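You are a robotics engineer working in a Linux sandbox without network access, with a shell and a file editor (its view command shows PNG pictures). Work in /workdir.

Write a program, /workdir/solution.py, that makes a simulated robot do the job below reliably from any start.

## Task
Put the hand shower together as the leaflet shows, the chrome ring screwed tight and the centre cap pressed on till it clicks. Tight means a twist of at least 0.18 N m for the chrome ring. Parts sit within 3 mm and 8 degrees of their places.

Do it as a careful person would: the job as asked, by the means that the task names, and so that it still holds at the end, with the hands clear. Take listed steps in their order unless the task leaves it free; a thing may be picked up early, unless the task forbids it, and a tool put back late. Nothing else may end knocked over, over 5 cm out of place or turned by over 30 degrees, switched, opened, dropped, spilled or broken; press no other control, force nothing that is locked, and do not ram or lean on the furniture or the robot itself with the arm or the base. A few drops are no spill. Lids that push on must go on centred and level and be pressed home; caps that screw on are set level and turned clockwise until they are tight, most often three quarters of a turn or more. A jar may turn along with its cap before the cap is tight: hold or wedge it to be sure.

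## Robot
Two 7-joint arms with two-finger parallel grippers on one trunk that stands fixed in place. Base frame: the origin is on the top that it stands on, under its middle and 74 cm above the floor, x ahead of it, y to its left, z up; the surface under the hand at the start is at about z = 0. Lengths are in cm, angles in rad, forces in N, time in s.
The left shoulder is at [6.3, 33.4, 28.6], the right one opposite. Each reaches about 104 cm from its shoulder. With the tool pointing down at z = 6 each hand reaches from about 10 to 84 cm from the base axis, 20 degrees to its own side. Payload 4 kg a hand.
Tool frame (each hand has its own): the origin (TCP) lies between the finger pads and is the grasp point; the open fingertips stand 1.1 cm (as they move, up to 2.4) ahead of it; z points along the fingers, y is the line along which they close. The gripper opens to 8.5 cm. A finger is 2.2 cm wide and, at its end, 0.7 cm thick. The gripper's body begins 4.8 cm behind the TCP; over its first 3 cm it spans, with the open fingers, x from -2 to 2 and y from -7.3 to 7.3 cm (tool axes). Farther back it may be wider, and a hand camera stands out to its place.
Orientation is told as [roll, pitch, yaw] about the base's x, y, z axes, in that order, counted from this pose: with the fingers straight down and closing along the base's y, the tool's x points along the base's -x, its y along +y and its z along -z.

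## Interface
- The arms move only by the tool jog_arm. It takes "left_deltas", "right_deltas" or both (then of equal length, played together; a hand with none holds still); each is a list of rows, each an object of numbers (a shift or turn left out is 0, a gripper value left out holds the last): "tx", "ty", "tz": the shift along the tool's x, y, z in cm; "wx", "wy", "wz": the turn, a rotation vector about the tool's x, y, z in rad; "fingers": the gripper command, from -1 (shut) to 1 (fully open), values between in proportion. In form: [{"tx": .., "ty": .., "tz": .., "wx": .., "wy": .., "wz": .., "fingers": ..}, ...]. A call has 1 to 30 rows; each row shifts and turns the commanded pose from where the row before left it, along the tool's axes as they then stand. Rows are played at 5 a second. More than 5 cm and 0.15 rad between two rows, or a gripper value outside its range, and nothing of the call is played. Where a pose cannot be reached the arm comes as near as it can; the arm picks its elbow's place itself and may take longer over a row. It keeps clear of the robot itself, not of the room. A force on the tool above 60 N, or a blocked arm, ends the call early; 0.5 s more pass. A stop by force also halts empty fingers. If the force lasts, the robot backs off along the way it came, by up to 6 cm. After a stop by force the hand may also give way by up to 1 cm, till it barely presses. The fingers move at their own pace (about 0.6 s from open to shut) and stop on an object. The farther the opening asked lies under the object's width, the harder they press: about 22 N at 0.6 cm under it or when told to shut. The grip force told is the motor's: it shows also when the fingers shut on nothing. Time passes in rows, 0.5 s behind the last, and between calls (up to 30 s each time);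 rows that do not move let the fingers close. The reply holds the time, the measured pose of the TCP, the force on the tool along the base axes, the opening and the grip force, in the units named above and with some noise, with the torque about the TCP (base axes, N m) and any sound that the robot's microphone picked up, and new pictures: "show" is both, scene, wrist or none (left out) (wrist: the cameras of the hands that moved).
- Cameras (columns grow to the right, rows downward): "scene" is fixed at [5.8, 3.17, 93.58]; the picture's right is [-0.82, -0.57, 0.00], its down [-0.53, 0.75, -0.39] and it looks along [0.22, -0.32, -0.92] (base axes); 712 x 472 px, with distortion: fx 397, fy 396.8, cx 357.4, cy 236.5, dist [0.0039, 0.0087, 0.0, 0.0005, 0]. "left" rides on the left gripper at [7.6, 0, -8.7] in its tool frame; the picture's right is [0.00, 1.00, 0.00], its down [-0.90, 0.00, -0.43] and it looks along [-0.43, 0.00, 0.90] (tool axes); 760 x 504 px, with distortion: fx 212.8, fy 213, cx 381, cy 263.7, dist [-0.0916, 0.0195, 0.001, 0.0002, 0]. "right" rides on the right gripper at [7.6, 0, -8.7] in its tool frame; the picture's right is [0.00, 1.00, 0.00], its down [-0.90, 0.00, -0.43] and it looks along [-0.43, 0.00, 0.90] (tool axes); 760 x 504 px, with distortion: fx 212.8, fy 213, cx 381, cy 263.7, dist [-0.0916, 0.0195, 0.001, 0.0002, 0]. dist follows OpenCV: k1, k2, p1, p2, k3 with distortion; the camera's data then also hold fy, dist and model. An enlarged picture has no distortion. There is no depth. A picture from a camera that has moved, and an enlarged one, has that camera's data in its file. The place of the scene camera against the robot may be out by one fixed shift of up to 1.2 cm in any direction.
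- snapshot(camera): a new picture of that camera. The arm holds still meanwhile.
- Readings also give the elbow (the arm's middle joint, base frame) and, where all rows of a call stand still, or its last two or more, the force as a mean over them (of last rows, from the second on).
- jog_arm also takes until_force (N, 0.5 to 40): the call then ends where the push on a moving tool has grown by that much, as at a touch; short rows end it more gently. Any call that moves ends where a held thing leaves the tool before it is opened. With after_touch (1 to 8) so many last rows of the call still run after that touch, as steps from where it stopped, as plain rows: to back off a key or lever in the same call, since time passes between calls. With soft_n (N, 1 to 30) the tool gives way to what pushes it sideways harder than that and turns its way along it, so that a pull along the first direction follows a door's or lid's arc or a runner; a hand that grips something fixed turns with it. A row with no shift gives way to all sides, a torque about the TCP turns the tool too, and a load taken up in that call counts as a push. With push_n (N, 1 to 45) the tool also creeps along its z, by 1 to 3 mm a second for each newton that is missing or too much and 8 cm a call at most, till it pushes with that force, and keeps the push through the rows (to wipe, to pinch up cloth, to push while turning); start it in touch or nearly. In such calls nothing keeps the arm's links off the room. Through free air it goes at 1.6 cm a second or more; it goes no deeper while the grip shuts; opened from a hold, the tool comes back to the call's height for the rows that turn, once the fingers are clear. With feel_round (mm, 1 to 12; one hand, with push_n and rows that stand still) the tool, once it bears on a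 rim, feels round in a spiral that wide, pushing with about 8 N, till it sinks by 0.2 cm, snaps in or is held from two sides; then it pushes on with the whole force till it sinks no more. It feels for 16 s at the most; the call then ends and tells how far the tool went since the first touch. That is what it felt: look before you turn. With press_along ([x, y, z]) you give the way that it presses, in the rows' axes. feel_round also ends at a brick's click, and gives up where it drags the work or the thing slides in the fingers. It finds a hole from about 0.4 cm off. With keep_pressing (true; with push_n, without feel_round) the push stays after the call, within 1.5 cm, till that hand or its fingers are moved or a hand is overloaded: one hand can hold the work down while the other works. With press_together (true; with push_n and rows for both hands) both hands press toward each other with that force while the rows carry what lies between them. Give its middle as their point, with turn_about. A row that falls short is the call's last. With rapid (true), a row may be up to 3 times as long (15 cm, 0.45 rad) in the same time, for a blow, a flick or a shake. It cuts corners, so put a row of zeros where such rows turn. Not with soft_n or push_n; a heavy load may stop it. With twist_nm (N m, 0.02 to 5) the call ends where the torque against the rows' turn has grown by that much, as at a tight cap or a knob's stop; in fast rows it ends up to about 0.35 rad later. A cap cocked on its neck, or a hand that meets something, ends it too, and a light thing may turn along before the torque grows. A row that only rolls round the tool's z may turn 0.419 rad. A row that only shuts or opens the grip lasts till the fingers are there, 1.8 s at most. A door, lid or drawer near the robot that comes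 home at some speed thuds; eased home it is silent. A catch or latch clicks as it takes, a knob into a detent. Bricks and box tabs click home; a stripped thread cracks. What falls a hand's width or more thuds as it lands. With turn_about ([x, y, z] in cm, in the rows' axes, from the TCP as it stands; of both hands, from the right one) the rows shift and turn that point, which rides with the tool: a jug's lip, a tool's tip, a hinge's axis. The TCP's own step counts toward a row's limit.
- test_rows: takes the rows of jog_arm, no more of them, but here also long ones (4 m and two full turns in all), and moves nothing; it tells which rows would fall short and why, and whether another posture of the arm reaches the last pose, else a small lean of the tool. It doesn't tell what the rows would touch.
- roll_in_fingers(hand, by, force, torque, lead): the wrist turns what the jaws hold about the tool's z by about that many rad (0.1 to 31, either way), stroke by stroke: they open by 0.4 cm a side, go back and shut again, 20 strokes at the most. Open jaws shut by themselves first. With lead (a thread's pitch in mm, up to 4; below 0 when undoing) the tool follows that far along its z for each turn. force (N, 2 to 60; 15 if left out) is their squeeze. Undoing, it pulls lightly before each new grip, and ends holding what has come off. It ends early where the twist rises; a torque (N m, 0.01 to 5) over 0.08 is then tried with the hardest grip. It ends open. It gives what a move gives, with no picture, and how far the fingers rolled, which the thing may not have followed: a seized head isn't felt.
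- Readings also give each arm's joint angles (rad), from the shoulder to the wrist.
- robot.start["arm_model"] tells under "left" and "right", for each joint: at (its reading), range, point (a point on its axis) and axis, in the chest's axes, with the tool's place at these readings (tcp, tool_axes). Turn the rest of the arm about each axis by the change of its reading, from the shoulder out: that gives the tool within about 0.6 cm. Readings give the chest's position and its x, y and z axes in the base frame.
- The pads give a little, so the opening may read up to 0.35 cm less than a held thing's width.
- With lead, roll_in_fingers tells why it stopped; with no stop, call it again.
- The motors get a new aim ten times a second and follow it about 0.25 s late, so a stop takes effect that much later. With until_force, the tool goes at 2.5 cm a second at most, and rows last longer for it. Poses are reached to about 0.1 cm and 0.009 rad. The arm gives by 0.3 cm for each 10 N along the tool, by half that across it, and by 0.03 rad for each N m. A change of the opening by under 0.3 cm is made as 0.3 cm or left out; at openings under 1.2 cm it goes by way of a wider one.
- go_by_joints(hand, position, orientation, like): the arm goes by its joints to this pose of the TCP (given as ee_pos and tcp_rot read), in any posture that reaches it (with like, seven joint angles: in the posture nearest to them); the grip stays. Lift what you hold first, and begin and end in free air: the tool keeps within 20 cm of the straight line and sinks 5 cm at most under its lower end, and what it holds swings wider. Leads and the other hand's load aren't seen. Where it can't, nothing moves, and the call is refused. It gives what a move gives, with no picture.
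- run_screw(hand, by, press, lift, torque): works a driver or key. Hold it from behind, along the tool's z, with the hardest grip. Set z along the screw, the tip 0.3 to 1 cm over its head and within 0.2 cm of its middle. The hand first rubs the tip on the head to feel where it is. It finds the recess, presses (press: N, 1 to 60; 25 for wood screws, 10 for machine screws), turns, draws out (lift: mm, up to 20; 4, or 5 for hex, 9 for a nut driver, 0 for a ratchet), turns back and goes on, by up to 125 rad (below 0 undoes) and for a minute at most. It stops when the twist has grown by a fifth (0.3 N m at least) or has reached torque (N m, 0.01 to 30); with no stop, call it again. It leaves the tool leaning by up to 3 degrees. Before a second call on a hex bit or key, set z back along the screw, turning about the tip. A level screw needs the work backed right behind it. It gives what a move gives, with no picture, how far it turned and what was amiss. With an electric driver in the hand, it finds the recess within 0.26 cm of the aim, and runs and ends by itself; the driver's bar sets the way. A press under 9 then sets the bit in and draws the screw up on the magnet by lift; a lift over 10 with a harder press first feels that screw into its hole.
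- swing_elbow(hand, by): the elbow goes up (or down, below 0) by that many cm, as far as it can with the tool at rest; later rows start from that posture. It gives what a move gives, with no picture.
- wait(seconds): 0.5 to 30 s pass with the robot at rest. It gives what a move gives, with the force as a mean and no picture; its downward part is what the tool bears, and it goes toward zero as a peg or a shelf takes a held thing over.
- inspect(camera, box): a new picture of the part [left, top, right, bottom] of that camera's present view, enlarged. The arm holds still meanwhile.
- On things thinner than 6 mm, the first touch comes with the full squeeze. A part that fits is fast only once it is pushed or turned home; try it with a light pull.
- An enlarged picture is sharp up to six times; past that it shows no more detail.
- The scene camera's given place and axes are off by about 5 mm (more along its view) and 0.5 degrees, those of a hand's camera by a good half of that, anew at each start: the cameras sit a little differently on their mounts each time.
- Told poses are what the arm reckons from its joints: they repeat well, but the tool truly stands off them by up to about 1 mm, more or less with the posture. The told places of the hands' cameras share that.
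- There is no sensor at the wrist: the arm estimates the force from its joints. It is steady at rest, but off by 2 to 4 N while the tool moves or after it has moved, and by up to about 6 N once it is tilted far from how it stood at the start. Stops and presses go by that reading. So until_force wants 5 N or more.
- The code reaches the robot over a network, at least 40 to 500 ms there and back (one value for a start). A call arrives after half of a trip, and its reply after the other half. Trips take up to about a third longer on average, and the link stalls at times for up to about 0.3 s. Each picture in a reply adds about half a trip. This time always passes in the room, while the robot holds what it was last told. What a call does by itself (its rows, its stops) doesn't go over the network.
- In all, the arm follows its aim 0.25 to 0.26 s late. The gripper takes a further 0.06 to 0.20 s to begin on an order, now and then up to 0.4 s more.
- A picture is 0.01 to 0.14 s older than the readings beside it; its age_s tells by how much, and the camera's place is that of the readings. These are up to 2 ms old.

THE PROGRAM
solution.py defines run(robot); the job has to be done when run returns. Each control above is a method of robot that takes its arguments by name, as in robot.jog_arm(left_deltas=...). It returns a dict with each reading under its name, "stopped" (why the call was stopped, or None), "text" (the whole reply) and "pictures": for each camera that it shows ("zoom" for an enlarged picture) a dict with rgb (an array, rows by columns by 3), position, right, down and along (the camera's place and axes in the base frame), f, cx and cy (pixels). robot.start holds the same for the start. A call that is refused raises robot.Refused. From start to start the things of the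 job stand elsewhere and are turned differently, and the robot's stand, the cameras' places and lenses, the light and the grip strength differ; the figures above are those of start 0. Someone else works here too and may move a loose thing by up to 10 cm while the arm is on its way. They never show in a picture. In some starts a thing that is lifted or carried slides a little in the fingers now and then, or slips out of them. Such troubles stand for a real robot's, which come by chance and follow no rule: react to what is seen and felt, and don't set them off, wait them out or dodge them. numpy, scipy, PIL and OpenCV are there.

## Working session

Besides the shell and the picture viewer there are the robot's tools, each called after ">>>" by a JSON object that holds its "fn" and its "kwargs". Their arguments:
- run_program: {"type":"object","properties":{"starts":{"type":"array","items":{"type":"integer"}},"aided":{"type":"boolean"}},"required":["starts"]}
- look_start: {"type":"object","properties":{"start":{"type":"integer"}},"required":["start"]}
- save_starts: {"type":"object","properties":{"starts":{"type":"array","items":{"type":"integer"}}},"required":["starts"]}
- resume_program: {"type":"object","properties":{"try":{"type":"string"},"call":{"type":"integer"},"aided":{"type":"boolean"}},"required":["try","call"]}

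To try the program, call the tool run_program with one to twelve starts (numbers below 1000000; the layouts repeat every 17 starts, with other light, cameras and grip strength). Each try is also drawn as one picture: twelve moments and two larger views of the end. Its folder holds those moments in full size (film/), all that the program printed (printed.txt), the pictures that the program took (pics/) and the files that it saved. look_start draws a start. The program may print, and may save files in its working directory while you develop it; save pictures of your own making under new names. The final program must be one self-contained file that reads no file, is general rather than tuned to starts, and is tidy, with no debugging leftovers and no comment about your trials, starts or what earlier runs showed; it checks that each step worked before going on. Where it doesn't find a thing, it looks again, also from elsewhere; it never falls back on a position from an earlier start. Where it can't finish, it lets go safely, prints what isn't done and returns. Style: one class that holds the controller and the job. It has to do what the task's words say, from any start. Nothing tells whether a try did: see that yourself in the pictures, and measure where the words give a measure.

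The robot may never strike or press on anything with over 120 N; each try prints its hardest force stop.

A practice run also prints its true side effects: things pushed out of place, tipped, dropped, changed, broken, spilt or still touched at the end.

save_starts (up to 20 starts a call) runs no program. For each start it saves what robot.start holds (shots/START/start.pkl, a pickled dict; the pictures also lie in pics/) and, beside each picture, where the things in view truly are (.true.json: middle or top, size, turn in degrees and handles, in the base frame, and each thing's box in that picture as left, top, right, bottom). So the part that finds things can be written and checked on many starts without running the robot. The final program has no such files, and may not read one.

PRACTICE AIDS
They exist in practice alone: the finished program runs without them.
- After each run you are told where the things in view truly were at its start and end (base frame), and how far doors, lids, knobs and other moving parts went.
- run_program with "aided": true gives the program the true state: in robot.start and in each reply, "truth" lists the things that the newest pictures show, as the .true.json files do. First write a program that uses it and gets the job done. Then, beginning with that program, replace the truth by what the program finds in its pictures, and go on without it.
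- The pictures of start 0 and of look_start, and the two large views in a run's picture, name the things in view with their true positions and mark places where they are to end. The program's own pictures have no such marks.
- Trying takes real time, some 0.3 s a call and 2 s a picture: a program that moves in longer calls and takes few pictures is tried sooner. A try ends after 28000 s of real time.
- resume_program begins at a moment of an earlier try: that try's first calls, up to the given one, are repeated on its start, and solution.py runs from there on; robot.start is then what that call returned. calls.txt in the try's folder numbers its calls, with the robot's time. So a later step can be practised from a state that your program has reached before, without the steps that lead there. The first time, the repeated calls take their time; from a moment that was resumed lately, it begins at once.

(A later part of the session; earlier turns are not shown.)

```bash
cd /workdir && sed -n 420,800p main.py
```

```text
    def cross(self, hand, goal):
        """Goes to the goal if there is a free way past the other arm, and tells whether there is."""
        way, free = self.route(hand, goal, self.body(OTHER[hand], self.aim[OTHER[hand]][None]))
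        poses = self.around(hand, [self.aim[hand], *way], 3.0 if self.held[hand] else 4.0)
        while free:
            count = self.mind_elbow(hand, poses)
            if not len(poses):
                break
            self.glide(hand, poses[:count])
            poses = poses[count:]
        return free

    def mind_elbow(self, hand, poses):
        """The elbow drifts aside as the hand turns. Raises it again if it has drifted far or toward the wall,
        and returns how many of the poses can be played before it needs another look."""
        planned = self.body(hand, np.vstack([self.aim[hand], poses[:12]]))[0][:, ELBOW]
        room, elbow = self.room_distance(planned), np.array(self.state[hand + '_elbow'], float)
        drift = room[0] - self.room_distance(elbow)
        if length(elbow - planned[0]) > 6 or drift > 1 and room[:6].min() - drift < 18:
            self.straighten(hand)
            drift = room[0] - self.room_distance(np.array(self.state[hand + '_elbow'], float))
        safe = room[1:] - drift - np.arange(len(room) - 1) > 11
        return max(np.append(safe, False).argmin(), 2)

    def straighten(self, hand):
        """Brings the arm back to the posture that the plans count on: elbow up, no twist in either link."""
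        pose, shoulder = self.aim[hand], self.shoulder[hand]
        bearable = np.pi if pose[2] > 15 else 0.05 * pose[2]  # more twist would swing the hand near the table
        if abs(self.state[hand + '_joint angles'][2]) > min(bearable, 0.6):
            self.state.update(self.robot.swing_elbow(hand=hand, by=30))
        if 0.08 < abs(self.state[hand + '_joint angles'][2]) < bearable and abs(pose[4]) < 0.65:
            wrist, elbow = self.body(hand, pose[None])[0][0, [WRIST, ELBOW]]
            azimuth = bearing(wrist - shoulder)
            tilts = [np.arctan2(link @ unit(azimuth), link[2]) for link in (elbow - shoulder, wrist - elbow)]
            like = [-SIDE[hand] * azimuth, tilts[0], 0, tilts[1] - tilts[0], 0, np.pi - tilts[1],
                    SIDE[hand] * (azimuth - pose[3])]
            with suppress(self.robot.Refused):
                self.state.update(self.robot.go_by_joints(hand=hand, position=self.state[hand + '_ee_pos'],
                                                          orientation=self.state[hand + '_tcp_rot'],
                                                          like=[float(angle) for angle in like]))
                self.resync(hand, turned=True)

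    def parking(self, hand, keep_off):
        """Poses in which an idle arm is out of the way, one for each direction from its shoulder, best first."""
        outward = np.arange(-0.6, 1.7, 0.25)
        turn, far, height, heading = grid(outward, (30, 38, 47), (14, 22, 32), (-1.5, 0, 1.5)).T
        spots = self.shoulder[hand] + far[:, None] * unit(SIDE[hand] * turn)
        poses = np.column_stack([spots[:, :2], height, SIDE[hand] * turn + heading, 0 * turn])
        cost = risk((self.clearance(hand, poses, other=keep_off) - 2) / 2) + 2 * abs(turn - 0.4)
        cost += 0.05 * far + (0.5 if self.held[hand] else -0.05) * height
        cost += 0.2 * abs(poses[:, 3] - self.aim[hand][3]) + self.random.random(len(poses))
        order = np.argsort(cost)
        return poses[order[np.sort(np.unique(turn[order], return_index=True)[1])]]

    # ------------------------------------------------------------------ seeing

    @staticmethod
    def view(picture):
        return SimpleNamespace(rgb=picture['rgb'], position=np.array(picture['position'], float),
                               axes=np.column_stack([picture['right'], picture['down'], picture['along']]),
                               focal=np.array([picture['f'], picture.get('fy', picture['f'])]),
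                               middle=np.array([picture['cx'], picture['cy']]), dist=picture.get('dist', [0] * 5))

    @staticmethod
    def corrected(view, error):
        """The view with its camera shifted and turned by an error of its mount."""
        return changed(view, position=view.position + view.axes @ error[:3],
                       axes=view.axes @ Rotation.from_rotvec(error[3:6]).as_matrix())

    @staticmethod
    def project(view, points):
        """Pixels of points; far outside the picture for those the camera faces away from."""
        rays = (points - view.position) @ view.axes
        flat = rays[..., :2] / np.maximum(rays[..., 2:], 1e-3)
        square = (flat ** 2).sum(-1, keepdims=True)
        bent = flat * (1 + view.dist[0] * square + view.dist[1] * square ** 2)
        return np.where(square < 9, view.middle + view.focal * bent, -1e4)

    @staticmethod
    def unproject(view, pixels, height):
        """The points at that height behind pixels of an enlarged picture."""
        rays = np.append((pixels - view.middle) / view.focal, np.ones_like(pixels[..., :1]), -1) @ view.axes.T
        return view.position + rays * ((height - view.position[2]) / rays[..., 2])[..., None]

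    def sample(self, view, image, points, border=cv2.BORDER_REPLICATE):
        pixels = self.project(view, points).astype(np.float32)
        return cv2.remap(image, pixels[..., 0], pixels[..., 1], cv2.INTER_LINEAR, borderMode=border)

    def from_above(self, view, image, middle, half, cell, border=cv2.BORDER_REPLICATE):
        """The level plane through `middle` as a map with rows along x, and the points of that map."""
        steps = np.arange(-round(half / cell), round(half / cell) + 1) * cell
        points = (grid(steps, steps, [0]) + middle[:3]).reshape(len(steps), len(steps), 3)
        blur = 0.4 * cell * view.focal[0] / length(middle[:3] - view.position)
        return self.sample(view, cv2.GaussianBlur(image, None, max(blur, 0.7)), points, border), points

    @staticmethod
    def tones(view):
        return np.log(view.rgb.astype(np.float32) + 12)

    @staticmethod
    def colours(view):
        """Masks of the colours that tell the parts, the leaflet and the table apart."""
        rgb = cv2.GaussianBlur(view.rgb.astype(np.float32), None, 1.0) + 4
        light, red, yellow = np.log(rgb.mean(-1)), np.log(rgb[..., 0] / rgb[..., 1]), np.log(rgb[..., 1] / rgb[..., 2])
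        dark = (red + yellow < 0.28) & (light < 4.9) | (light < 3.2)
        return {'wood': (red > 0.1) & (yellow > 0.05) & (red + yellow > 0.28) & (light > 3.2),
                'white': (abs(red) + abs(yellow) < 0.24) & (light > 4.75),
                'dark': dark,
                'black': dark & (light < np.median(light) - 0.35),
                'grey': abs(red) + abs(yellow) < 0.28,
                'blue': (red < -0.08) & (yellow < -0.08),
                'green': (red < -0.1) & (yellow > 0.08),
                'red': (red - yellow > 0.35) & (light > 3.2),
                'orange': rgb @ [2, -1, -1] > 1.4 * np.median(rgb @ [2, -1, -1]) + 18}

    def shoot(self, hand, box):
        """An enlarged picture, with the tool's position and axes at that moment."""
        view = self.view(self.robot.inspect(camera=hand, box=[int(side) for side in box])['pictures']['zoom'])
        axes = view.axes @ self.mount[hand][1].T
        view.tool = view.position - axes @ self.mount[hand][0], axes
        return self.corrected(view, self.camera_error.get(hand, np.zeros(6)))

    def close_up(self, hand, point, radius):
        """An enlarged picture of all that lies within the radius of a point."""
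        position, axes = self.measured(hand)
        camera = self.view(self.robot.start['pictures'][hand])
        camera.position, camera.axes = position + axes @ self.mount[hand][0], axes @ self.mount[hand][1]
        pixels = self.project(camera, point[:3] + radius * unit(np.arange(12) * np.pi / 6))
        size = np.array(camera.rgb.shape[1::-1])
        half = np.minimum(np.maximum(np.ptp(pixels, axis=0) / 2 + 4, size / 12), size / 2)
        middle = np.clip((pixels.max(0) + pixels.min(0)) / 2, half, size - half)
        return self.shoot(hand, [*middle - half, *middle + half])

    @staticmethod
    def rim_points(view, part, middle):
        """Points on a part's round edges from the middle of its top, and the way across each edge."""
        points, normals, sight = [], [], view.position - middle[:3]
        for radius, depth in part.rims:
            across = unit(np.linspace(0, 2 * np.pi, int(40 + 25 * radius), endpoint=False))
            if depth > 0.5:
                across = across[across @ unit(bearing(sight)) > 0.3]
            spread = part.bulge * abs(across @ sight - radius) / sight[2] * (1 if radius >= part.radius else -1)
            points.append((radius + spread[:, None]) * across - [0, 0, depth])
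            normals.append(across)
        return np.concatenate(points), np.concatenate(normals)

    def edge_field(self, view, image, middle, half, cell):
        """A map of the level plane: the doubled direction of its edges as numbers of a size up to 1, and its points."""
        flat, points = self.from_above(view, image, middle, half, cell)
        slope_x, slope_y = np.gradient(cv2.GaussianBlur(flat, None, 1.0), axis=(0, 1))
        field = ((slope_x + 1j * slope_y) ** 2).sum(2)
        return field / (abs(field) + (0.016 + 0.2 * cell) ** 2), points

    def likeness(self, view, image, part, middle, search, cell):
        """For the points around `middle`: how much the edges there run like the part's rims (up to 1)."""
        offsets, normals = self.rim_points(view, part, middle)
        offsets = self.unproject(view, self.project(view, middle + offsets), middle[2]) - middle
        ways = np.exp(2j * bearing(normals))
        if cell > 0.1:  # from afar the wheel's vanes show better than its hub
            offsets = np.concatenate([offsets, *(distance * normals for distance in part.vanes)])
            ways = np.concatenate([ways, *(-ways for _ in part.vanes)])
        margin = int(abs(offsets).max() / cell) + 2
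        field, points = self.edge_field(view, image, middle, search + margin * cell, cell)
        stencil = np.zeros((2 * margin + 1,) * 2, np.complex64)
        np.add.at(stencil, tuple(np.rint(offsets[:, :2] / cell).astype(int).T + margin), ways)
        score = sum(cv2.matchTemplate(np.float32(half(field)), np.float32(half(stencil)), cv2.TM_CCORR)
                    for half in (np.real, np.imag))
        return score / len(offsets), points[margin:-margin, margin:-margin]

    def match(self, view, image, part, guess, search):
        """Where within `search` of the guess the part fits best, and how well."""
        cell = max(0.02, (search + part.radius) / 130, 0.7 * length(guess - view.position) / view.focal[0])
        score, points = self.likeness(view, image, part, guess, search, min(cell, 0.1))
        return points[np.unravel_index(score.argmax(), score.shape)], score.max()

    def refine(self, view, image, part, middle):
        """Fits the part's rims to the edges next to them."""
        image = cv2.GaussianBlur(image, None, 1.0)
        pixel = length(middle - view.position) / view.focal[0]
        offsets, normals = self.rim_points(view, part, middle)
        for window in (0.06 + 1.5 * pixel, 0.03 + 1.5 * pixel):
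            steps = np.linspace(-window, window, 41)
            lines = (middle + offsets)[:, None] + normals[:, None] * steps[:, None]
            slope = length(np.gradient(cv2.GaussianBlur(self.sample(view, image, lines), (9, 1), 0), axis=1))
            peak, strength = slope.argmax(1), slope.max(1) * pixel / (steps[1] - steps[0])
            weight = np.minimum(strength / 0.04, 1) * (peak > 2) * (peak < 38)
            edges = self.project(view, lines[np.arange(len(lines)), peak])

            flat = self.unproject(view, edges, middle[2] + offsets[:, 2])[:, :2]
            fit = least_squares(lambda centre: weight * (length(flat - centre) - length(offsets[:, :2])),
                                middle[:2], loss='soft_l1', f_scale=pixel / 2)
            middle = np.append(fit.x, middle[2])
        return middle

    def marks_turn(self, view, image, part, middle):
        """Which way the part's spots point, or None if they do not show."""
        turns = np.radians(np.arange(360.0))
        contrast, phase, scale = np.zeros(360), np.zeros(360), view.focal[0] / length(middle - view.position)
        for distance, count, size in part.marks:
            soft = cv2.GaussianBlur(image, None, max(0.5 * size * scale, 0.5))
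            circle = self.sample(view, soft, middle + distance * unit(turns[None]))[0]
            odd = (circle - np.median(circle, 0)) @ ([1, 0, -0.1] if part.name == WHEEL else [-1 / 3] * 3)
            contrast += np.mean([np.roll(odd, -round(360 * spot / count)) for spot in range(count)], 0)
            phase += odd @ np.cos(count * (turns[:, None] - turns)) / 180  # tells apart turns that nearly fit
        return turns[(contrast + phase).argmax()] if contrast.max() > 0.08 * len(part.marks) else None

    def measure(self, view, part, guess, search, least=0.45, strict=False):
        """The place of a part near the guess and at its height. None if it fits worse than `least`, or
        if `strict` and its colour or its marks do not show or its hollow does."""
        image = self.tones(view)
        middle, score = self.match(view, image, part, guess[:3], search)
        if score < least:
            return None
        middle = self.refine(view, image, part, middle)
        turn = self.marks_turn(view, image, part, middle) if part.marks else guess[3]
        if strict and (turn is None or self.shows_colour(view, part, middle) < 0.15):
            return None
        if strict and part.hollow:
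            underside = describe(part.name, part.radius, part.height, None, [(part.hollow, 0)])
            if self.match(view, image, underside, middle, 0.15)[1] > 0.6:
                return None
        if turn is not None and part.name == DISC:
            holes = (self.measure(view, HOLE, np.append(middle + HOLE_OFFSET * unit(way), 0), 0.5)
                     for way in (turn, guess[3]))
            turn = next((bearing(hole[:3] - middle) for hole in holes if hole is not None), turn)
        return np.append(middle, guess[3] if turn is None else guess[3] + wrap(turn - guess[3], part.period))

    def on_or_off_rack(self, view, part, guess, search):
        """The guess at the height that fits the picture best."""
        if part.name not in (SEAL, PLATE):
            return guess
        tries = [self.unproject(view, self.project(view, guess[:3]), part.height + z) for z in (RACK_TOP, 0)]
        on, off = (self.match(view, self.tones(view), part, point, search)[1] for point in tries)
        return np.append(tries[int(off > on + 0.03)], guess[3])

    def shows_colour(self, view, part, place):
        """The share of a part's top that has its colour."""
        points = place[:3] + part.radius * np.linspace(0.3, 0.9, 8)[:, None, None] * unit(np.arange(48) * np.pi / 24)
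        return self.sample(view, np.float32(self.colours(view)[part.colour]), points).mean() if part.colour else 1

    def lies_flat(self, views, part, guess, search):
        """The place of a part if all the views show it top up, level, and at the height of the guess."""
        seen = [self.measure(view, part, guess, search, 0.38 if part.vanes else 0.5, True) for view in views]
        if any(place is None for place in seen) or np.ptp(seen, axis=0)[:2].max() > 0.25:
            return None
        return np.append(np.mean(seen, 0)[:3], seen[-1][3])

    def silhouette(self, view, part, poses):
        """For each pose of a part (centre, axis): pixels on its edges, and the way out of the part at each, as long
        as the piece of edge that the view would show. Last, for each: 1 if the edge runs across that way,
        -1 if it runs along it."""
        circle, front = np.arange(24) * np.pi / 12, np.linspace(-1.3, 1.3, 11)
        outline, sided = max(part.vanes or [part.radius]), part.name in (RING, CAP)
        edges = [grid([radius], circle, [0.5 - depth / part.height], [0], [1], [sided])
                 for radius, depth in part.rims if depth < 0.5]
        edges += [grid([outline, part.hollow] if sided else [], circle, [0.5], [0], [1], [-1]),
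                  grid(part.vanes, circle, [0.5], [0], [-1], [0]),
                  grid([outline], front, [-0.5], [0], [not part.vanes], [0]),
                  grid([part.width / 2 if part.vanes else outline], [-1.57, 1.57], front[::2] / 4, [1], [1], [0])]
        edges += [grid([outline], front, [end * (0.5 - depth / part.height)], [0], [1], [end])
                  for depth in part.grooves for end in (1, -1)]
        radius, angle, level, upright, run, end = np.vstack(edges).T[..., None]
        centre, sight = poses[:, None, :3], view.position - poses[:, None, :3]
        facing = np.sign((sight * poses[:, None, 3:]).sum(-1, keepdims=True))
        axis = poses[:, None, 3:] * facing
        aside = normalised(np.cross(axis, sight))
        out = np.cos(angle) * np.cross(aside, axis) + np.sin(angle) * aside
        points = centre + radius * out + level * part.height * axis
        along = np.where(upright, 0.55 * part.height * axis, radius * np.cross(axis, out)) * (end * facing >= 0)
        pixels = self.project(view, points)
        across = (self.project(view, points + 0.02 * along) - pixels) @ [1j, -1]
        outer = radius[:, 0] > (part.hollow or min(part.rims)[0])
        outward = (pixels - self.project(view, centre)) @ [1, 1j] * np.where(outer, 1, -1)
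        return pixels, across * np.sign((across * outward.conj()).real), run[:, 0]

    def oddness(self, part, poses):
        """How unlikely a fallen part is to rest in these poses (centre, axis): inside the table, the leaflet or a
        known part, or hovering or leaning with nothing near to hold it."""
        known, things = np.array([self.outline(name)[0] for name in self.place]), self.obstacles()
        level, gap = abs(poses[:, 5]), poses[:, 2] - extent(part, poses[:, 5])
        taken = ((length(poses[:, None, :2] - known[:, :2]) < 0.5) & (poses[:, 2:3] < known[:, 3] - 0.2)).any(1)
        impossible = taken & (level > 0.95) | (gap < -0.5) | (self.room_distance(poses[:, :3]) < max(part.radius, 2.5))
        alone = (length(poses[:, None, :2] - things[:, :2]) - things[:, 2]).min(1) > part.radius + 1
        return impossible + 0.3 * (alone & ((gap > 0.5) | (level > 0.22) & (level < 0.96)))

    def pose_in_space(self, views, part, guess, eye):
        """How well a part that lies anyhow, on the line from the eye to the guess, fits the views, its centre
        and its axis. Random poses are bred against less and less blurred maps of the edges and of its tint."""
        cell, maps = 0.035, []
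        for view in views:
            shrink = min(length(guess - view.position) / view.focal[0] / cell, 1)
            image = np.dstack([self.tones(view), self.colours(view)[part.tint]])
            image = cv2.resize(image, None, None, shrink, shrink, cv2.INTER_AREA)
            down, right = np.gradient(cv2.GaussianBlur(image, None, 1.0), axis=(0, 1))
            field = ((right + 1j * down) ** 2)[..., :3].sum(2)
            field = np.dstack([field.real, field.imag]) / (abs(field)[..., None] + 0.0005)
            field -= cv2.GaussianBlur(field, None, 1.2 / cell)  # takes out the grain of the wood
            maps.append((shrink, np.float32(np.dstack([field, right[..., 3], down[..., 3]]))))
        poses = self.random.normal(size=(14000, 6)) * [0.5 + 0.3 * part.radius, 0.5 + 0.3 * part.radius, 0, 1, 1, 1]
        heights = extent(part, normalised(poses[:, 3:])[:, 2:]) + 7 * self.random.random((len(poses), 1)) ** 3
        poses[:, :3] += guess + (heights - guess[2]) * (eye - guess) / (eye - guess)[2]
        for blur in np.geomspace(0.26 * np.sqrt(part.radius), 0.03, 13) / cell:
            poses[:, 3:] = normalised(poses[:, 3:])
            score = -self.oddness(part, poses)
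            for view, (shrink, image) in zip(views, maps):
                pixels, across, run = self.silhouette(view, part, poses)
                found = cv2.remap(cv2.GaussianBlur(image, None, blur), np.float32((pixels + 0.5) * shrink - 0.5),
                                  None, cv2.INTER_LINEAR)
                way = np.exp(-1j * np.angle(across))
                edge = (found[..., :2] @ [1, 1j] * way ** 2).real * np.hypot(1, blur / 2)
                tint = -(found[..., 2:] @ [1, 1j] * way).real * np.hypot(1, blur) * 2.5
                score += np.average(np.minimum(run * edge, 1) + tint, 1, abs(across) + 1e-9) / len(views)
            ranked = poses[np.argsort(-score)]
            ways = np.rint(1.4 * ranked[:, 3:]) @ [9, 3, 1]  # the best of every way of lying stay in the race
            best = np.vstack([ranked[:50], *(ranked[ways == way][:5] for way in np.unique(ways))])
            change = self.random.standard_t(2, (10 * len(best), 6)) * 0.6 * blur * cell / np.repeat([1, part.radius], 3)
            poses = np.vstack([best, best * [1, 1, 1, -1, -1, -1], np.tile(best, (10, 1)) + change])
        return score.max(), best[0, :3], best[0, 3:]

    def top_end(self, views, part, centre, axis):
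        """The axis, pointed out of the part's top. On parts with nozzles, views that face an end tell which it is."""
        if part.name in REVERSIBLE:
            return axis * np.copysign(1, axis[2])
        if not part.marks:
            return axis
        facing = np.array([normalised(view.position - centre) @ axis for view in views])
        facing, axis = (each * np.sign(facing[abs(facing).argmax()]) for each in (facing, axis))
        frame = Rotation.align_vectors([axis], [[0, 0, 1]])[0].as_matrix()
        turned = [changed(view, position=(view.position - centre) @ frame, axes=frame.T @ view.axes)
                  for view, share in zip(views, facing) if share > 0.8 * facing.max()]
        tops = [self.measure(view, part, np.array([0, 0, part.height / 2, 0]), 0.4, 0.55, True) for view in turned]
        return -axis if any(top is None for top in tops) else axis

    def hidden(self, view, point):
        """Whether the leaflet, the wall or the robot itself is in the way of the view."""
        sight = np.linspace(point, view.position, 30)[:, None]
        trunk = self.obstacles(self.place)[:5]
        arms = np.vstack([self.body(hand, self.aim[hand][None])[0][0, WRIST + 1:] for hand in SIDE])
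        return (self.room_distance(sight).min() < 0.5 or length(sight - arms).min() < 6
                or np.any((length(sight[..., :2] - trunk[:, :2]) < trunk[:, 2] + 1) & (sight[..., 2] < trunk[:, 3])))

    def candidates(self, view, part, least, fallen=False):
        """A few spots that look like a part in shape and colour, best first.
        A part that has fallen may lie on other things."""
        cell, height = 0.125, part.height + RACK_TOP * (part.name in (SEAL, PLATE))
        middle = self.unproject(view, np.array(view.rgb.shape[1::-1]) / 2, height)
        search = 0.9 * length(middle - view.position)
        score, points = self.likeness(view, self.tones(view), part, middle, search, cell)
        if fallen or part.colour:
            mask = np.float32(self.colours(view)[part.tint if fallen else part.colour])
            size = int(1.6 * part.radius / cell) | 1
            share = cv2.blur(self.sample(view, mask, points, cv2.BORDER_CONSTANT), (size, size))
            score += 0.7 * share / (share + 0.06) - 0.5 if fallen else 0.4 * np.minimum(2 * share, 1) - 0.4
        score[np.min([length(points - shoulder * [1, 1, 0]) for shoulder in self.shoulder.values()], 0) > 95] = 0
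        for name, place in self.place.items():
            if not (fallen and name == HANDLE):
                spot = self.unproject(view, self.project(view, place[:3]), height)
                score[length(points - spot) < (1.5 if fallen else PARTS[name].radius)] = 0
        found = []
        for _ in range(25):
            point = points[np.unravel_index(score.argmax(), score.shape)]
            if score.max() < least or len(found) == 3 + fallen:
                break
            score[length(points - point) < 2 + fallen * part.radius / 2] = 0
            if not self.hidden(view, point):
                found.append(np.append(point, 0))
        return found

    def shaft_turn(self, view, head):
        """The handle's turn, from its shaft: a band of lengthwise edges with wood on both sides. None without one."""
        cell, reach, turns = 0.125, 20, np.radians(np.arange(0, 360, 0.5))
        field, points = self.edge_field(view, self.tones(view), np.array([*head[:2], 1.25]), reach, cell)
        wood = self.sample(view, np.float32(self.colours(view)['wood']), points)

        def band(image, *aside):
            offsets = grid(-np.arange(5, 17.5, 0.5), np.linspace(*aside, 9)) @ [1, 1j] * np.exp(1j * turns)[:, None]
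            rows, columns = (np.rint((half(offsets) + reach) / cell).astype(int) for half in (np.real, np.imag))
            return image[rows, columns].mean(1)

        edges = -(band(field, -1.3, 1.3) * np.exp(-2j * turns)).real
```

```bash
cd /workdir && sed -n 800,1160p main.py
```

```text
        edges = -(band(field, -1.3, 1.3) * np.exp(-2j * turns)).real
        score = edges * (1 - band(wood, -1.3, 1.3)) * np.sqrt(0.2 + band(wood, -3.2, -1.3) * band(wood, 1.3, 3.2))
        return turns[score.argmax()] if score.max() > 0.15 else None

    def scan(self, hand, names, least):
        """Looks for parts in what the hand's camera sees from where it is."""
        view = self.shoot(hand, CLEAR_VIEW)
        for name in names:
            part = self.top if name == HANDLE else PARTS[name]
            for guess in self.candidates(view, part, least - 0.42):
                close = self.close_up(hand, guess, part.radius + 2)
                place = self.measure(close, part, self.on_or_off_rack(close, part, guess, 1.5), 1.5, least, True)
                if place is not None:
                    self.place[name] = place
                    break
        if HANDLE in names and HANDLE in self.place:
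            self.note_handle(self.place.pop(HANDLE))

    def note_handle(self, head):
        """Takes the spot for the handle's place if a shaft leads away from it."""
        turn = self.shaft_turn(self.shoot(self.overlook(head), CLEAR_VIEW), head)
        if turn is not None:
            self.place[HANDLE] = np.array([*head[:2], PARTS[HANDLE].height, turn])

    def overlook(self, spot, distance=38, slant=0.0, unlike=()):
        """Brings a free hand's camera to look at a spot on the table, that much from aside, and returns that hand.
        It keeps away from where the views `unlike` were taken."""
        choices, stands = [], grid(np.arange(12) * np.pi / 6, (0, 0.3, 0.6), (-slant, slant))
        for hand in [hand for hand in SIDE if not self.held[hand]]:
            sight = self.mount[hand][0] + distance * (stands[:, 2:] * [0, 1, 0] + [-0.09, 0, 1])
            poses = self.unwound(hand, holding(np.array([*spot[:2], 0, 0]), np.hstack([sight, stands[:, :2]])))
            eyes = poses[:, :3] + tool_axes(poses) @ self.mount[hand][0]
            cost = risk(self.clearance(hand, poses, OPEN) - 1) + (5 + 60 * slant) * poses[:, 4]
            cost += 0.03 * length((poses - self.aim[hand])[:, :3]) + 0.5 * abs(poses[:, 3] - self.aim[hand][3])
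            cost += sum(20 * np.exp(-length(eyes - view.position) / 8) for view in unlike)
            cost += self.random.random(len(poses))
            choices.append((cost.min(), hand, poses[cost.argmin()]))
        cost, hand, pose = min(choices, key=lambda choice: choice[0])
        if slant and cost > 80:
            raise RuntimeError('there is no room for a close look')
        self.travel(hand, pose)
        if self.state[hand + '_width'] < OPEN - 0.5:
            self.set_fingers(hand, OPEN)
        return hand

    def survey_spots(self):
        return [spot for spot in SURVEY_SPOTS if np.append(spot, 0) @ unit(self.wall[1]) < self.wall[0] - 12]

    def find(self, names, near=()):
        """Looks for parts that lie flat, around the spots `near`, then all over the table, twice."""
        before = {name: self.place.pop(name) for name in names if name in self.place}
        try:
            for least, spot in [(least, spot) for least in (0.74, 0.6) for spot in (*near, *self.survey_spots())]:
                missing = [name for name in names if name not in self.place]
                if missing:
                    self.scan(self.overlook(spot), missing, least)
            if not all(name in self.place for name in names):
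                raise RuntimeError('not found: ' + ', '.join(name for name in names if name not in self.place))
        finally:
            self.place = {**before, **self.place}

    def find_handle(self):
        self.find([HANDLE], [self.place.get(HANDLE, self.trail)])

    def seek(self, name, near):
        """Looks for a lost part around the spots `near`, then all over the table.
        Returns its centre and its axis, however it lies, and close views of it."""
        part, fits, examined = PARTS[name], [], []
        for spot in (*near, *self.survey_spots()):
            wide = self.shoot(self.overlook(spot), CLEAR_VIEW)
            for guess in self.candidates(wide, part, 0.22, fallen=True):
                middle, views = np.array([*guess[:2], 2.5]), []
                with suppress(RuntimeError):
                    while len(views) < 3 and all(length(middle - other) > 1 for other in examined):
                        views.append(self.close_up(self.overlook(middle, 22, 0.45, views), middle, 7))
                examined.append(middle)
                for _ in range(3 * (len(views) > 1)):
                    fits.append((*self.pose_in_space(views, part, guess[:3], wide.position), views))
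                    if fits[-1][0] > part.sure:
                        return fits[-1][1:]
        level = [fit for fit in fits if fit[0] > 0.7 * part.sure and abs(fit[2][2]) > 0.97
                 and all(length(fit[1][:2] - place[:2]) > 1.5 for place in self.place.values())]
        if not level:
            raise RuntimeError(f'not found: {name}')
        return max(level, key=lambda fit: fit[0])[1:]

    def map_room(self, views):
        """Finds the leaflet and the wall, both as pale against the wooden table."""
        cell, reach, levels = 0.5, 110, (0, 3, 6, 9, 12)
        maps = []
        for view in views:
            masks = self.colours(view)
            image = np.float32(np.dstack([masks['white'], masks['wood'], ~masks['wood']]))
            maps.append([self.from_above(view, image, np.array([0, 0, z]), reach, cell, cv2.BORDER_CONSTANT)[0]
                         for z in levels])
        maps = np.array(maps)

        def contrast(level, pale, wood, layer=0):
            a, b = (np.rint((np.clip(p[..., :2], -reach, reach) + reach) / cell).astype(int) for p in (pale, wood))
            both = maps[:, level, a[..., 0], a[..., 1], layer] * maps[:, level, b[..., 0], b[..., 1], 1]
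            return both.sum(0).mean(-1)

        def leaflet_score(poses, gap):
            foot, back, side = poses[:, None] * [1, 1, 0], unit(poses[:, 2:]), unit(poses[:, 2:] + np.pi / 2)
            bottom = foot + np.linspace(-1, 1, 14)[:, None] * (LEAFLET_HALF_WIDTH - gap) * side
            score = 4 * contrast(0, bottom + gap * back, bottom - gap * back)
            outward = np.array([[1], [-1]]) * side
            for level, z in list(enumerate(levels))[1:]:
                edge = foot + z / np.tan(LEAFLET_SLOPE) * back + LEAFLET_HALF_WIDTH * outward
                score += contrast(level, edge - gap * outward, edge + gap * outward)
            return score / 8

        poses = grid(np.arange(20, 80, 2.0), np.arange(-50, 51, 2.0), np.arange(-2.1, 2.11, 0.1))
        best = poses[leaflet_score(poses, 2.5).argmax()]
        poses = best + grid(np.arange(-3, 3.1, 0.3), np.arange(-3, 3.1, 0.3), np.arange(-0.12, 0.121, 0.02))
        score = leaflet_score(poses, 1.5) + leaflet_score(poses, 0.6)
        x, y, away = poses[score.argmax()]
        self.leaflet = np.array([x, y, 0]), away

        walls = grid(np.arange(30, 110, 0.5), away + np.arange(-0.2, 0.21, 0.01))
        back, side = unit(walls[:, 1:]), unit(walls[:, 1:] + np.pi / 2)
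        behind = walls[:, 0] - back[:, 0] @ self.leaflet[0] - LEAFLET_HALF_WIDTH * abs(np.sin(walls[:, 1] - away))
        room = walls[:, 0] - np.max([back[:, 0] @ shoulder for shoulder in self.shoulder.values()], 0)
        possible = (behind > LEAFLET_DEPTH - 1) & (behind < LEAFLET_DEPTH + 12) & (room > 10)
        line = walls[:, :1, None] * back + np.arange(-100, 101, 2.0)[:, None] * side
        edge = sum(contrast(0, line + gap * back, line - gap * back, 2) for gap in (0.5, 1.5, 4)) / 3
        self.wall = walls[(2 * possible + edge - 0.001 * behind - 0.002 * np.minimum(room, 20)).argmax()]
        return score.max()

    def survey(self):
        """Finds the leaflet, the wall and all parts."""
        for hand in SIDE:  # the fingers may begin astride the leaflet's top edge
            if self.aim[hand][2] < LEAFLET_HEIGHT + 6:
                self.lift(hand, LEAFLET_HEIGHT + 7 - self.aim[hand][2])
        views = [self.view(picture) for picture in self.robot.start['pictures'].values()]
        for spot in SURVEY_SPOTS:
            if self.map_room(views) > 2.7:
                break
            hand = self.overlook(spot)
            views.append(self.view(self.robot.snapshot(camera=hand)['pictures'][hand]))
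        self.find(SEARCH_ORDER)
        self.rack = [self.place[name][:2] for name in (SEAL, PLATE) if self.place[name][2] > RACK_TOP]

    def calibrate(self, hand):
        """Finds how the hand's camera truly sits, from pictures of one large part from several sides."""
        def stations(name):
            back, height, turn = np.array([(*stand, turn) for turn in np.arange(-2.4, 2.5, 0.6)
                                           for stand in ((0, 4), (7.6, 9), (3, 18))]).T
            heading = bearing(self.place[name][:3] - self.shoulder[hand]) + turn
            poses = np.column_stack([self.place[name][:3] - back[:, None] * unit(heading), heading, 0 * heading])
            poses[:, 2] = np.maximum(poses[:, 2] + height, 5.5)
            free = (self.clearance(hand, poses, OPEN) > 1).reshape(-1, 3).all(1)
            poses = poses.reshape(-1, 3, 5)[free]
            return poses[np.linspace(0, len(poses) - 1, 3).astype(int)] if len(poses) else poses

        targets = {name: stations(name) for name in (DISC, CHAMBER, PLATE)}
        name = max(targets, key=lambda name: np.ptp(targets[name][..., 3]) if len(targets[name]) else -1)
        poses = [pose for index, group in enumerate(targets[name]) for pose in group[::1 if index % 2 else -1]]
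        self.camera_error[hand], views = np.zeros(6), []
        for pose in poses:
            self.travel(hand, pose)
            views.append(self.close_up(hand, self.place[name], 3.8))
        self.lift(hand, 3)

        def misfit(values):
            points = [self.unproject(self.corrected(view, values), pixel, place[2]) for view, pixel in sightings]
            return np.append((np.array(points)[:, :2] - values[6:]) / 0.03, values[:6] / ([0.3] * 3 + [0.005] * 3))

        place, error = self.place[name].copy(), np.zeros(6)
        for spare in (len(views) // 2, 1):
            seen = [self.measure(self.corrected(view, error), PARTS[name], place, 1.4) for view in views]
            sightings = [(view, self.project(self.corrected(view, error), spot[:3]))
                         for view, spot in zip(views, seen) if spot is not None]
            if len(sightings) < max(len(views) - spare, 3):
                break
            fit = least_squares(misfit, np.append(error, place[:2]))
            error, place[:2] = fit.x[:6], fit.x[6:]
            if spare == 1 and abs(fit.fun).max() < 5:
                self.camera_error[hand], self.place[name] = error, place
                return
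        self.find([name], [place])
        raise RuntimeError(f'the pictures of the {hand} camera do not agree')

    # ------------------------------------------------------- choosing how to hold

    @staticmethod
    def grips(name, along=(7.5, 9.5, 11.5), leans=np.arange(-3, 6) * 0.15):
        """All ways to take a part; the handle is taken that far along its shaft."""
        part = PARTS[name]
        headings = {HANDLE: np.arange(2) * np.pi, WHEEL: (np.arange(8) + 0.5) * np.pi / 4}
        offsets = {HANDLE: along, SEAL: (-2.6, 2.6)}
        heading, lean, offset = grid(headings.get(name, np.arange(24) * np.pi / 12), leans,
                                     offsets.get(name, [0])).T
        cos, sin = np.cos(lean), np.sin(lean)
        ahead = offset * np.cos(heading) * (name == HANDLE) - sin
        up = part.height - part.bite - 1.1 * abs(sin)
        return np.column_stack([ahead * cos + up * sin, offset * (name == SEAL),
                                ahead * sin - up * cos + fingertip(part.width), heading, lean])

    @staticmethod
    def seats(name, handle):
        """The places on the head where a part may end."""
        part = PARTS[name]
        x, y, _ = handle[:3] + (name == STRAINER) * HOLE_OFFSET * unit(handle[3])
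        return grid([x], [y], [part.seat + part.height], handle[3] + np.arange(0, 2 * np.pi - 0.01, part.period))

    def looking_down(self, hand, poses, head):
        """The poses raised and shifted so that the camera is right over the head."""
        poses = raised(poses, HOVER)
        poses[..., :2] = (head[:3] - tool_axes(poses) @ self.mount[hand][0])[..., :2]
        return poses

    def effort(self, hand, name, poses, head=None, width=None):
        """How awkward each of the poses is for taking or leaving a part; with `head`, the poses are over it."""
        shape, poses = poses.shape[:-1], self.unwound(hand, poses.reshape(-1, 5))
        needed = [poses, raised(poses, HOVER)] + ([] if head is None else [self.looking_down(hand, poses, head)])
        skip = (name,) if head is None else (name, HANDLE)
        opening = min((width or PARTS[name].width) + FINGER_PLAY, OPEN)
        cost = risk(np.min([self.clearance(hand, each, opening, skip) for each in needed], 0))
        cost += 0.2 * abs(poses[:, 3] - bearing(poses[:, :3] - self.shoulder[hand]))
        if head is not None:
            cost += 200 * (abs(poses[:, 4]) > 0.16) + 200 * (name == STRAINER) * abs(np.sin(poses[:, 3] - head[3]))
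        return cost.reshape(shape)

    def cheapest(self, name, poses, awkward, grips, goals, head=None, width=None):
        """The best way to take a part at one of the poses and leave it at one of the goals, in the grip that goes
        with that pose: its cost, the hand, the index of the pose, and the goal."""
        choices, way = [], 0.02 * length((goals[:, :2] - poses[:, :2].mean(0)))[:, None]
        for hand in SIDE:
            cost = self.effort(hand, name, poses, None, width) + awkward
            cost += 0.02 * length((poses - self.aim[hand])[:, :3])
            best = np.argsort(cost + 200 * (head is not None) * (abs(grips[:, 4]) > 0.16))[:24]
            cost = cost[best] + self.effort(hand, name, holding(goals[:, None], grips[best]), head, width) + way
            goal, index = np.unravel_index(cost.argmin(), cost.shape)
            choices.append((cost.min(), hand, best[index], goals[goal]))
        return min(choices, key=lambda choice: choice[0])

    def plan(self, name, goals, head=None):
        """The cost, hand, grip and goal of the best way to bring a part that lies flat to one of the goals."""
        grips = self.grips(name)
        awkward = (20 if name in (SEAL, PLATE) else 10) * abs(grips[:, 4]) + 2 * (grips[:, 4] != 0)
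        awkward += (name == HANDLE) * (length(grips[:, :3]) - 7.5) / 2
        cost, hand, index, goal = self.cheapest(name, holding(self.place[name], grips), awkward, grips, goals, head)
        return cost, hand, grips[index], goal

    def rescue_plan(self, name, centre, axis, resolve):
        """The cost, hand, pose, opening, grip and goal of the best way to take a part that lies askew and lay it on
        the table. It is best taken across a level diameter, a seal ring that does not stand on edge by its wall.
        The change of lean between taking and leaving turns its top up, or as far that way as the hand can lean,
        unless that costs more than `resolve` for want of room.
        A small part has to stick out of the fingers far enough to be stood on the table, or it falls over."""
        part, by_wall, small = PARTS[name], name == SEAL and axis[2] > 0.35, PARTS[name].radius < 1
        heading, lean, side, ahead, sign = grid(
            bearing(axis) + np.arange(24) * np.pi / 12, np.arange(-4, 7) * 0.15, (-2.7, 2.7) if by_wall else [0],
            (-0.9, -0.5, 0, 0.5) if small else [0], (1, -1) if name in REVERSIBLE and not by_wall else [1]).T
        closing, axis = unit(heading + np.pi / 2), sign[:, None] * axis
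        share = (closing * axis).sum(1)
        along = abs(share).clip(0, 1) * (not by_wall)
        widths = np.sqrt(1 - along ** 2) * (2 * part.radius if name == SEAL and not by_wall else part.width)
        widths += along * part.height
        spots = centre + side[:, None] * normalised(closing - 0.999 * share[:, None] * axis)
        poses = np.column_stack([spots, heading, lean])
        axes, tip = tool_axes(poses), fingertip(widths)
        ahead = ahead if small else -np.clip(1.8 * np.sin(lean), -0.7, 0.7)
        lowest = np.maximum(spots[:, 2] - 0.5, 0.03) + 1.1 * abs(np.sin(lean))
        depth = (lowest - spots[:, 2] + ahead * np.sin(lean)) / -np.cos(lean)
        poses[:, :3] -= ahead[:, None] * axes[..., 0] + (tip - depth)[:, None] * axes[..., 2]
        line = (spots - poses[:, :3])[:, None] + np.linspace(-0.4, 0.4, 9)[:, None] * part.height * axis[:, None]
        line = line @ axes
        touched = ((abs(line[..., 0]) < 1.05) & (line[..., 2] < tip[:, None] - 0.08)).mean(1)

        tilt = (wrap(np.arctan2((unit(heading) * axis).sum(1), axis[:, 2]) - 1) + 1) * (along < 0.7) * (not by_wall)
        ends = np.column_stack([np.zeros((len(lean), 4)), np.clip(lean + tilt, -0.7, 1.2 if small else 1.4)])
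        up = tool_axes(ends)[:, 2]
        was_up = (axes @ up[..., None])[..., 0]
        level = (was_up * axis).sum(1).clip(-1, 1)
        under = extent(part, level) - ((centre - poses[:, :3]) * was_up).sum(1)
        heights = np.max([under, 10 * ends[:, 4] - 9.6, 1.1 * abs(up[:, 0]) + tip * abs(up[:, 2])], 0)
        ends[:, :3] = (part.height - heights - 0.2)[:, None] * up

        awkward = 2 * (spots[:, 2].max() - spots[:, 2]) + 150 * along * np.sqrt(1 - along ** 2)
        awkward += 12 * lean ** 2 + 4 * ends[:, 4] ** 2 + 5 * self.random.random(len(lean))
        awkward += 1000 * small * (touched < 0.4)
        askew = (40 + 80 * small) * np.maximum(np.arccos(level) - 0.1, 0) * (not by_wall)
        askew += 25 * small * (heights - under)
        awkward += np.minimum(askew - askew[awkward < 100].min(), resolve)
        goals = self.free_places(name, 12)
        cost, hand, index, goal = self.cheapest(name, poses, awkward, ends, goals, width=widths.max())
        return cost - awkward[index], hand, self.unwound(hand, poses[index]), widths[index], ends[index], goal

    def screw_plan(self, handle):
        """The cost, the turning hand, its first and last pose in a stroke, and the other hand's grip on the shaft."""
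        choices, grips = [], self.grips(HANDLE, (11, 13.5, 16))
        upright = next(grip for grip in self.grips(RING) if not grip[3:].any())
        for hand, holder in OTHER.items():
            turns = bearing(handle[:3] - self.shoulder[hand]) + np.linspace(2.7, -2.7, 19)
            sweep = holding(grid(handle[:1], handle[1:2], [PARTS[RING].seat + PARTS[RING].height], turns), upright)
            holds = self.body(holder, self.unwound(holder, holding(handle, grips)), 3)
            room = np.min([np.minimum(self.apart(self.body(hand, poses, 7.4), holds),
                                      self.clearance(hand, poses, 7.4, (HANDLE, RING))[:, None])
                           for poses in (sweep, raised(sweep, HOVER))], 0)
            hold_cost = self.effort(holder, HANDLE, holding(handle, grips)) + 2 * abs(grips[:, 4])
            for count in (4, 7, 10):
                cost = risk(np.array([room[first:first + count + 1].min(0) for first in range(19 - count)]) - 0.5)
                cost += hold_cost + 10 / count
                first, grip = np.unravel_index(cost.argmin(), cost.shape)
                choices.append((cost.min(), hand, sweep[[first, first + count]], grips[grip]))
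        return min(choices, key=lambda choice: choice[0])

    def work_cost(self, handle):
        """How awkward the job is with the handle at this place."""
        grips = self.grips(STRAINER)
        poses = holding(self.seats(STRAINER, handle)[:, None], grips[~grips[:, 3:].any(1)])
        return self.screw_plan(handle)[0] + min(self.effort(hand, STRAINER, poses, handle).min() for hand in SIDE)

    def free_places(self, name, count):
        """Places on the table that are clear of everything and in easy reach of both arms, best first."""
        turns = np.arange(12) * np.pi / 6
        places = grid(np.arange(20, 58, 4), np.arange(-24, 25, 4), [PARTS[name].height],
                      turns if name == HANDLE else [0])
        outlines = np.array([self.outline(name, place) for place in places])
        others = self.obstacles([HANDLE] if name == HANDLE else [])
        free = (length(outlines[:, :, None, :2] - others[:, :2]) - others[:, 2] - outlines[..., 2:3]).min((1, 2))
        free = np.minimum(free, self.room_distance(outlines[..., :3] * [1, 1, 0] + [0, 0, 8]).min(1) - 5)
        reach = np.array([length(places[:, :2] - shoulder[:2]) for shoulder in self.shoulder.values()])
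        near = self.place.get(name, self.trail)[:2]
        cost = risk(free / 2 - 1) + (((reach - 47) / 15) ** 4).sum(0) + 0.02 * length(places[:, :2] - near)
        best = places[np.argsort(cost)[:count]]
        return best if name == HANDLE else np.array([place + [0, 0, 0, turn] for place in best for turn in turns])

    # ---------------------------------------------------------------- handling

    def sight(self, hand, name, place):
        """The place of a part that should lie right under the hand."""
        part = PARTS[name]
        view = self.close_up(hand, place, part.radius + 1.6)
        seen = self.measure(view, part, self.on_or_off_rack(view, part, place, 1.4), 1.4, 0.6)
        if seen is None or abs(seen[3] - place[3]) > 0.25:
            raise RuntimeError(f'the {name} is no longer where it was seen')
        return seen

    def grasp(self, hand, name, grip, expected, play):
        """Shuts the fingers, which have to stop at the expected width, give or take the play."""
        width = self.set_fingers(hand, expected - 0.6)
        if abs(width - expected) > play:
            raise RuntimeError(f'the fingers missed the {name}')
        self.held[hand] = SimpleNamespace(name=name, width=width, grip=grip.copy(), balls=[])
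        return self.held[hand]

    def take(self, hand, name, grip):
        """Goes to a part, looks at it on the way down and shuts the fingers on it."""
        part = PARTS[name]
        pose = self.unwound(hand, holding(self.place[name], grip))
        self.travel(hand, raised(pose, HOVER), [pose])
        self.set_fingers(hand, part.width + FINGER_PLAY * (1 + (name == HANDLE)))
        place = self.trail = self.place.pop(name)
        if name != HANDLE:
            place = self.sight(hand, name, place)
            pose = self.unwound(hand, holding(place, grip))
        self.move(hand, raised(pose, HOVER), raised(pose, part.height - part.bite + 0.6))
        if name != HANDLE:
```

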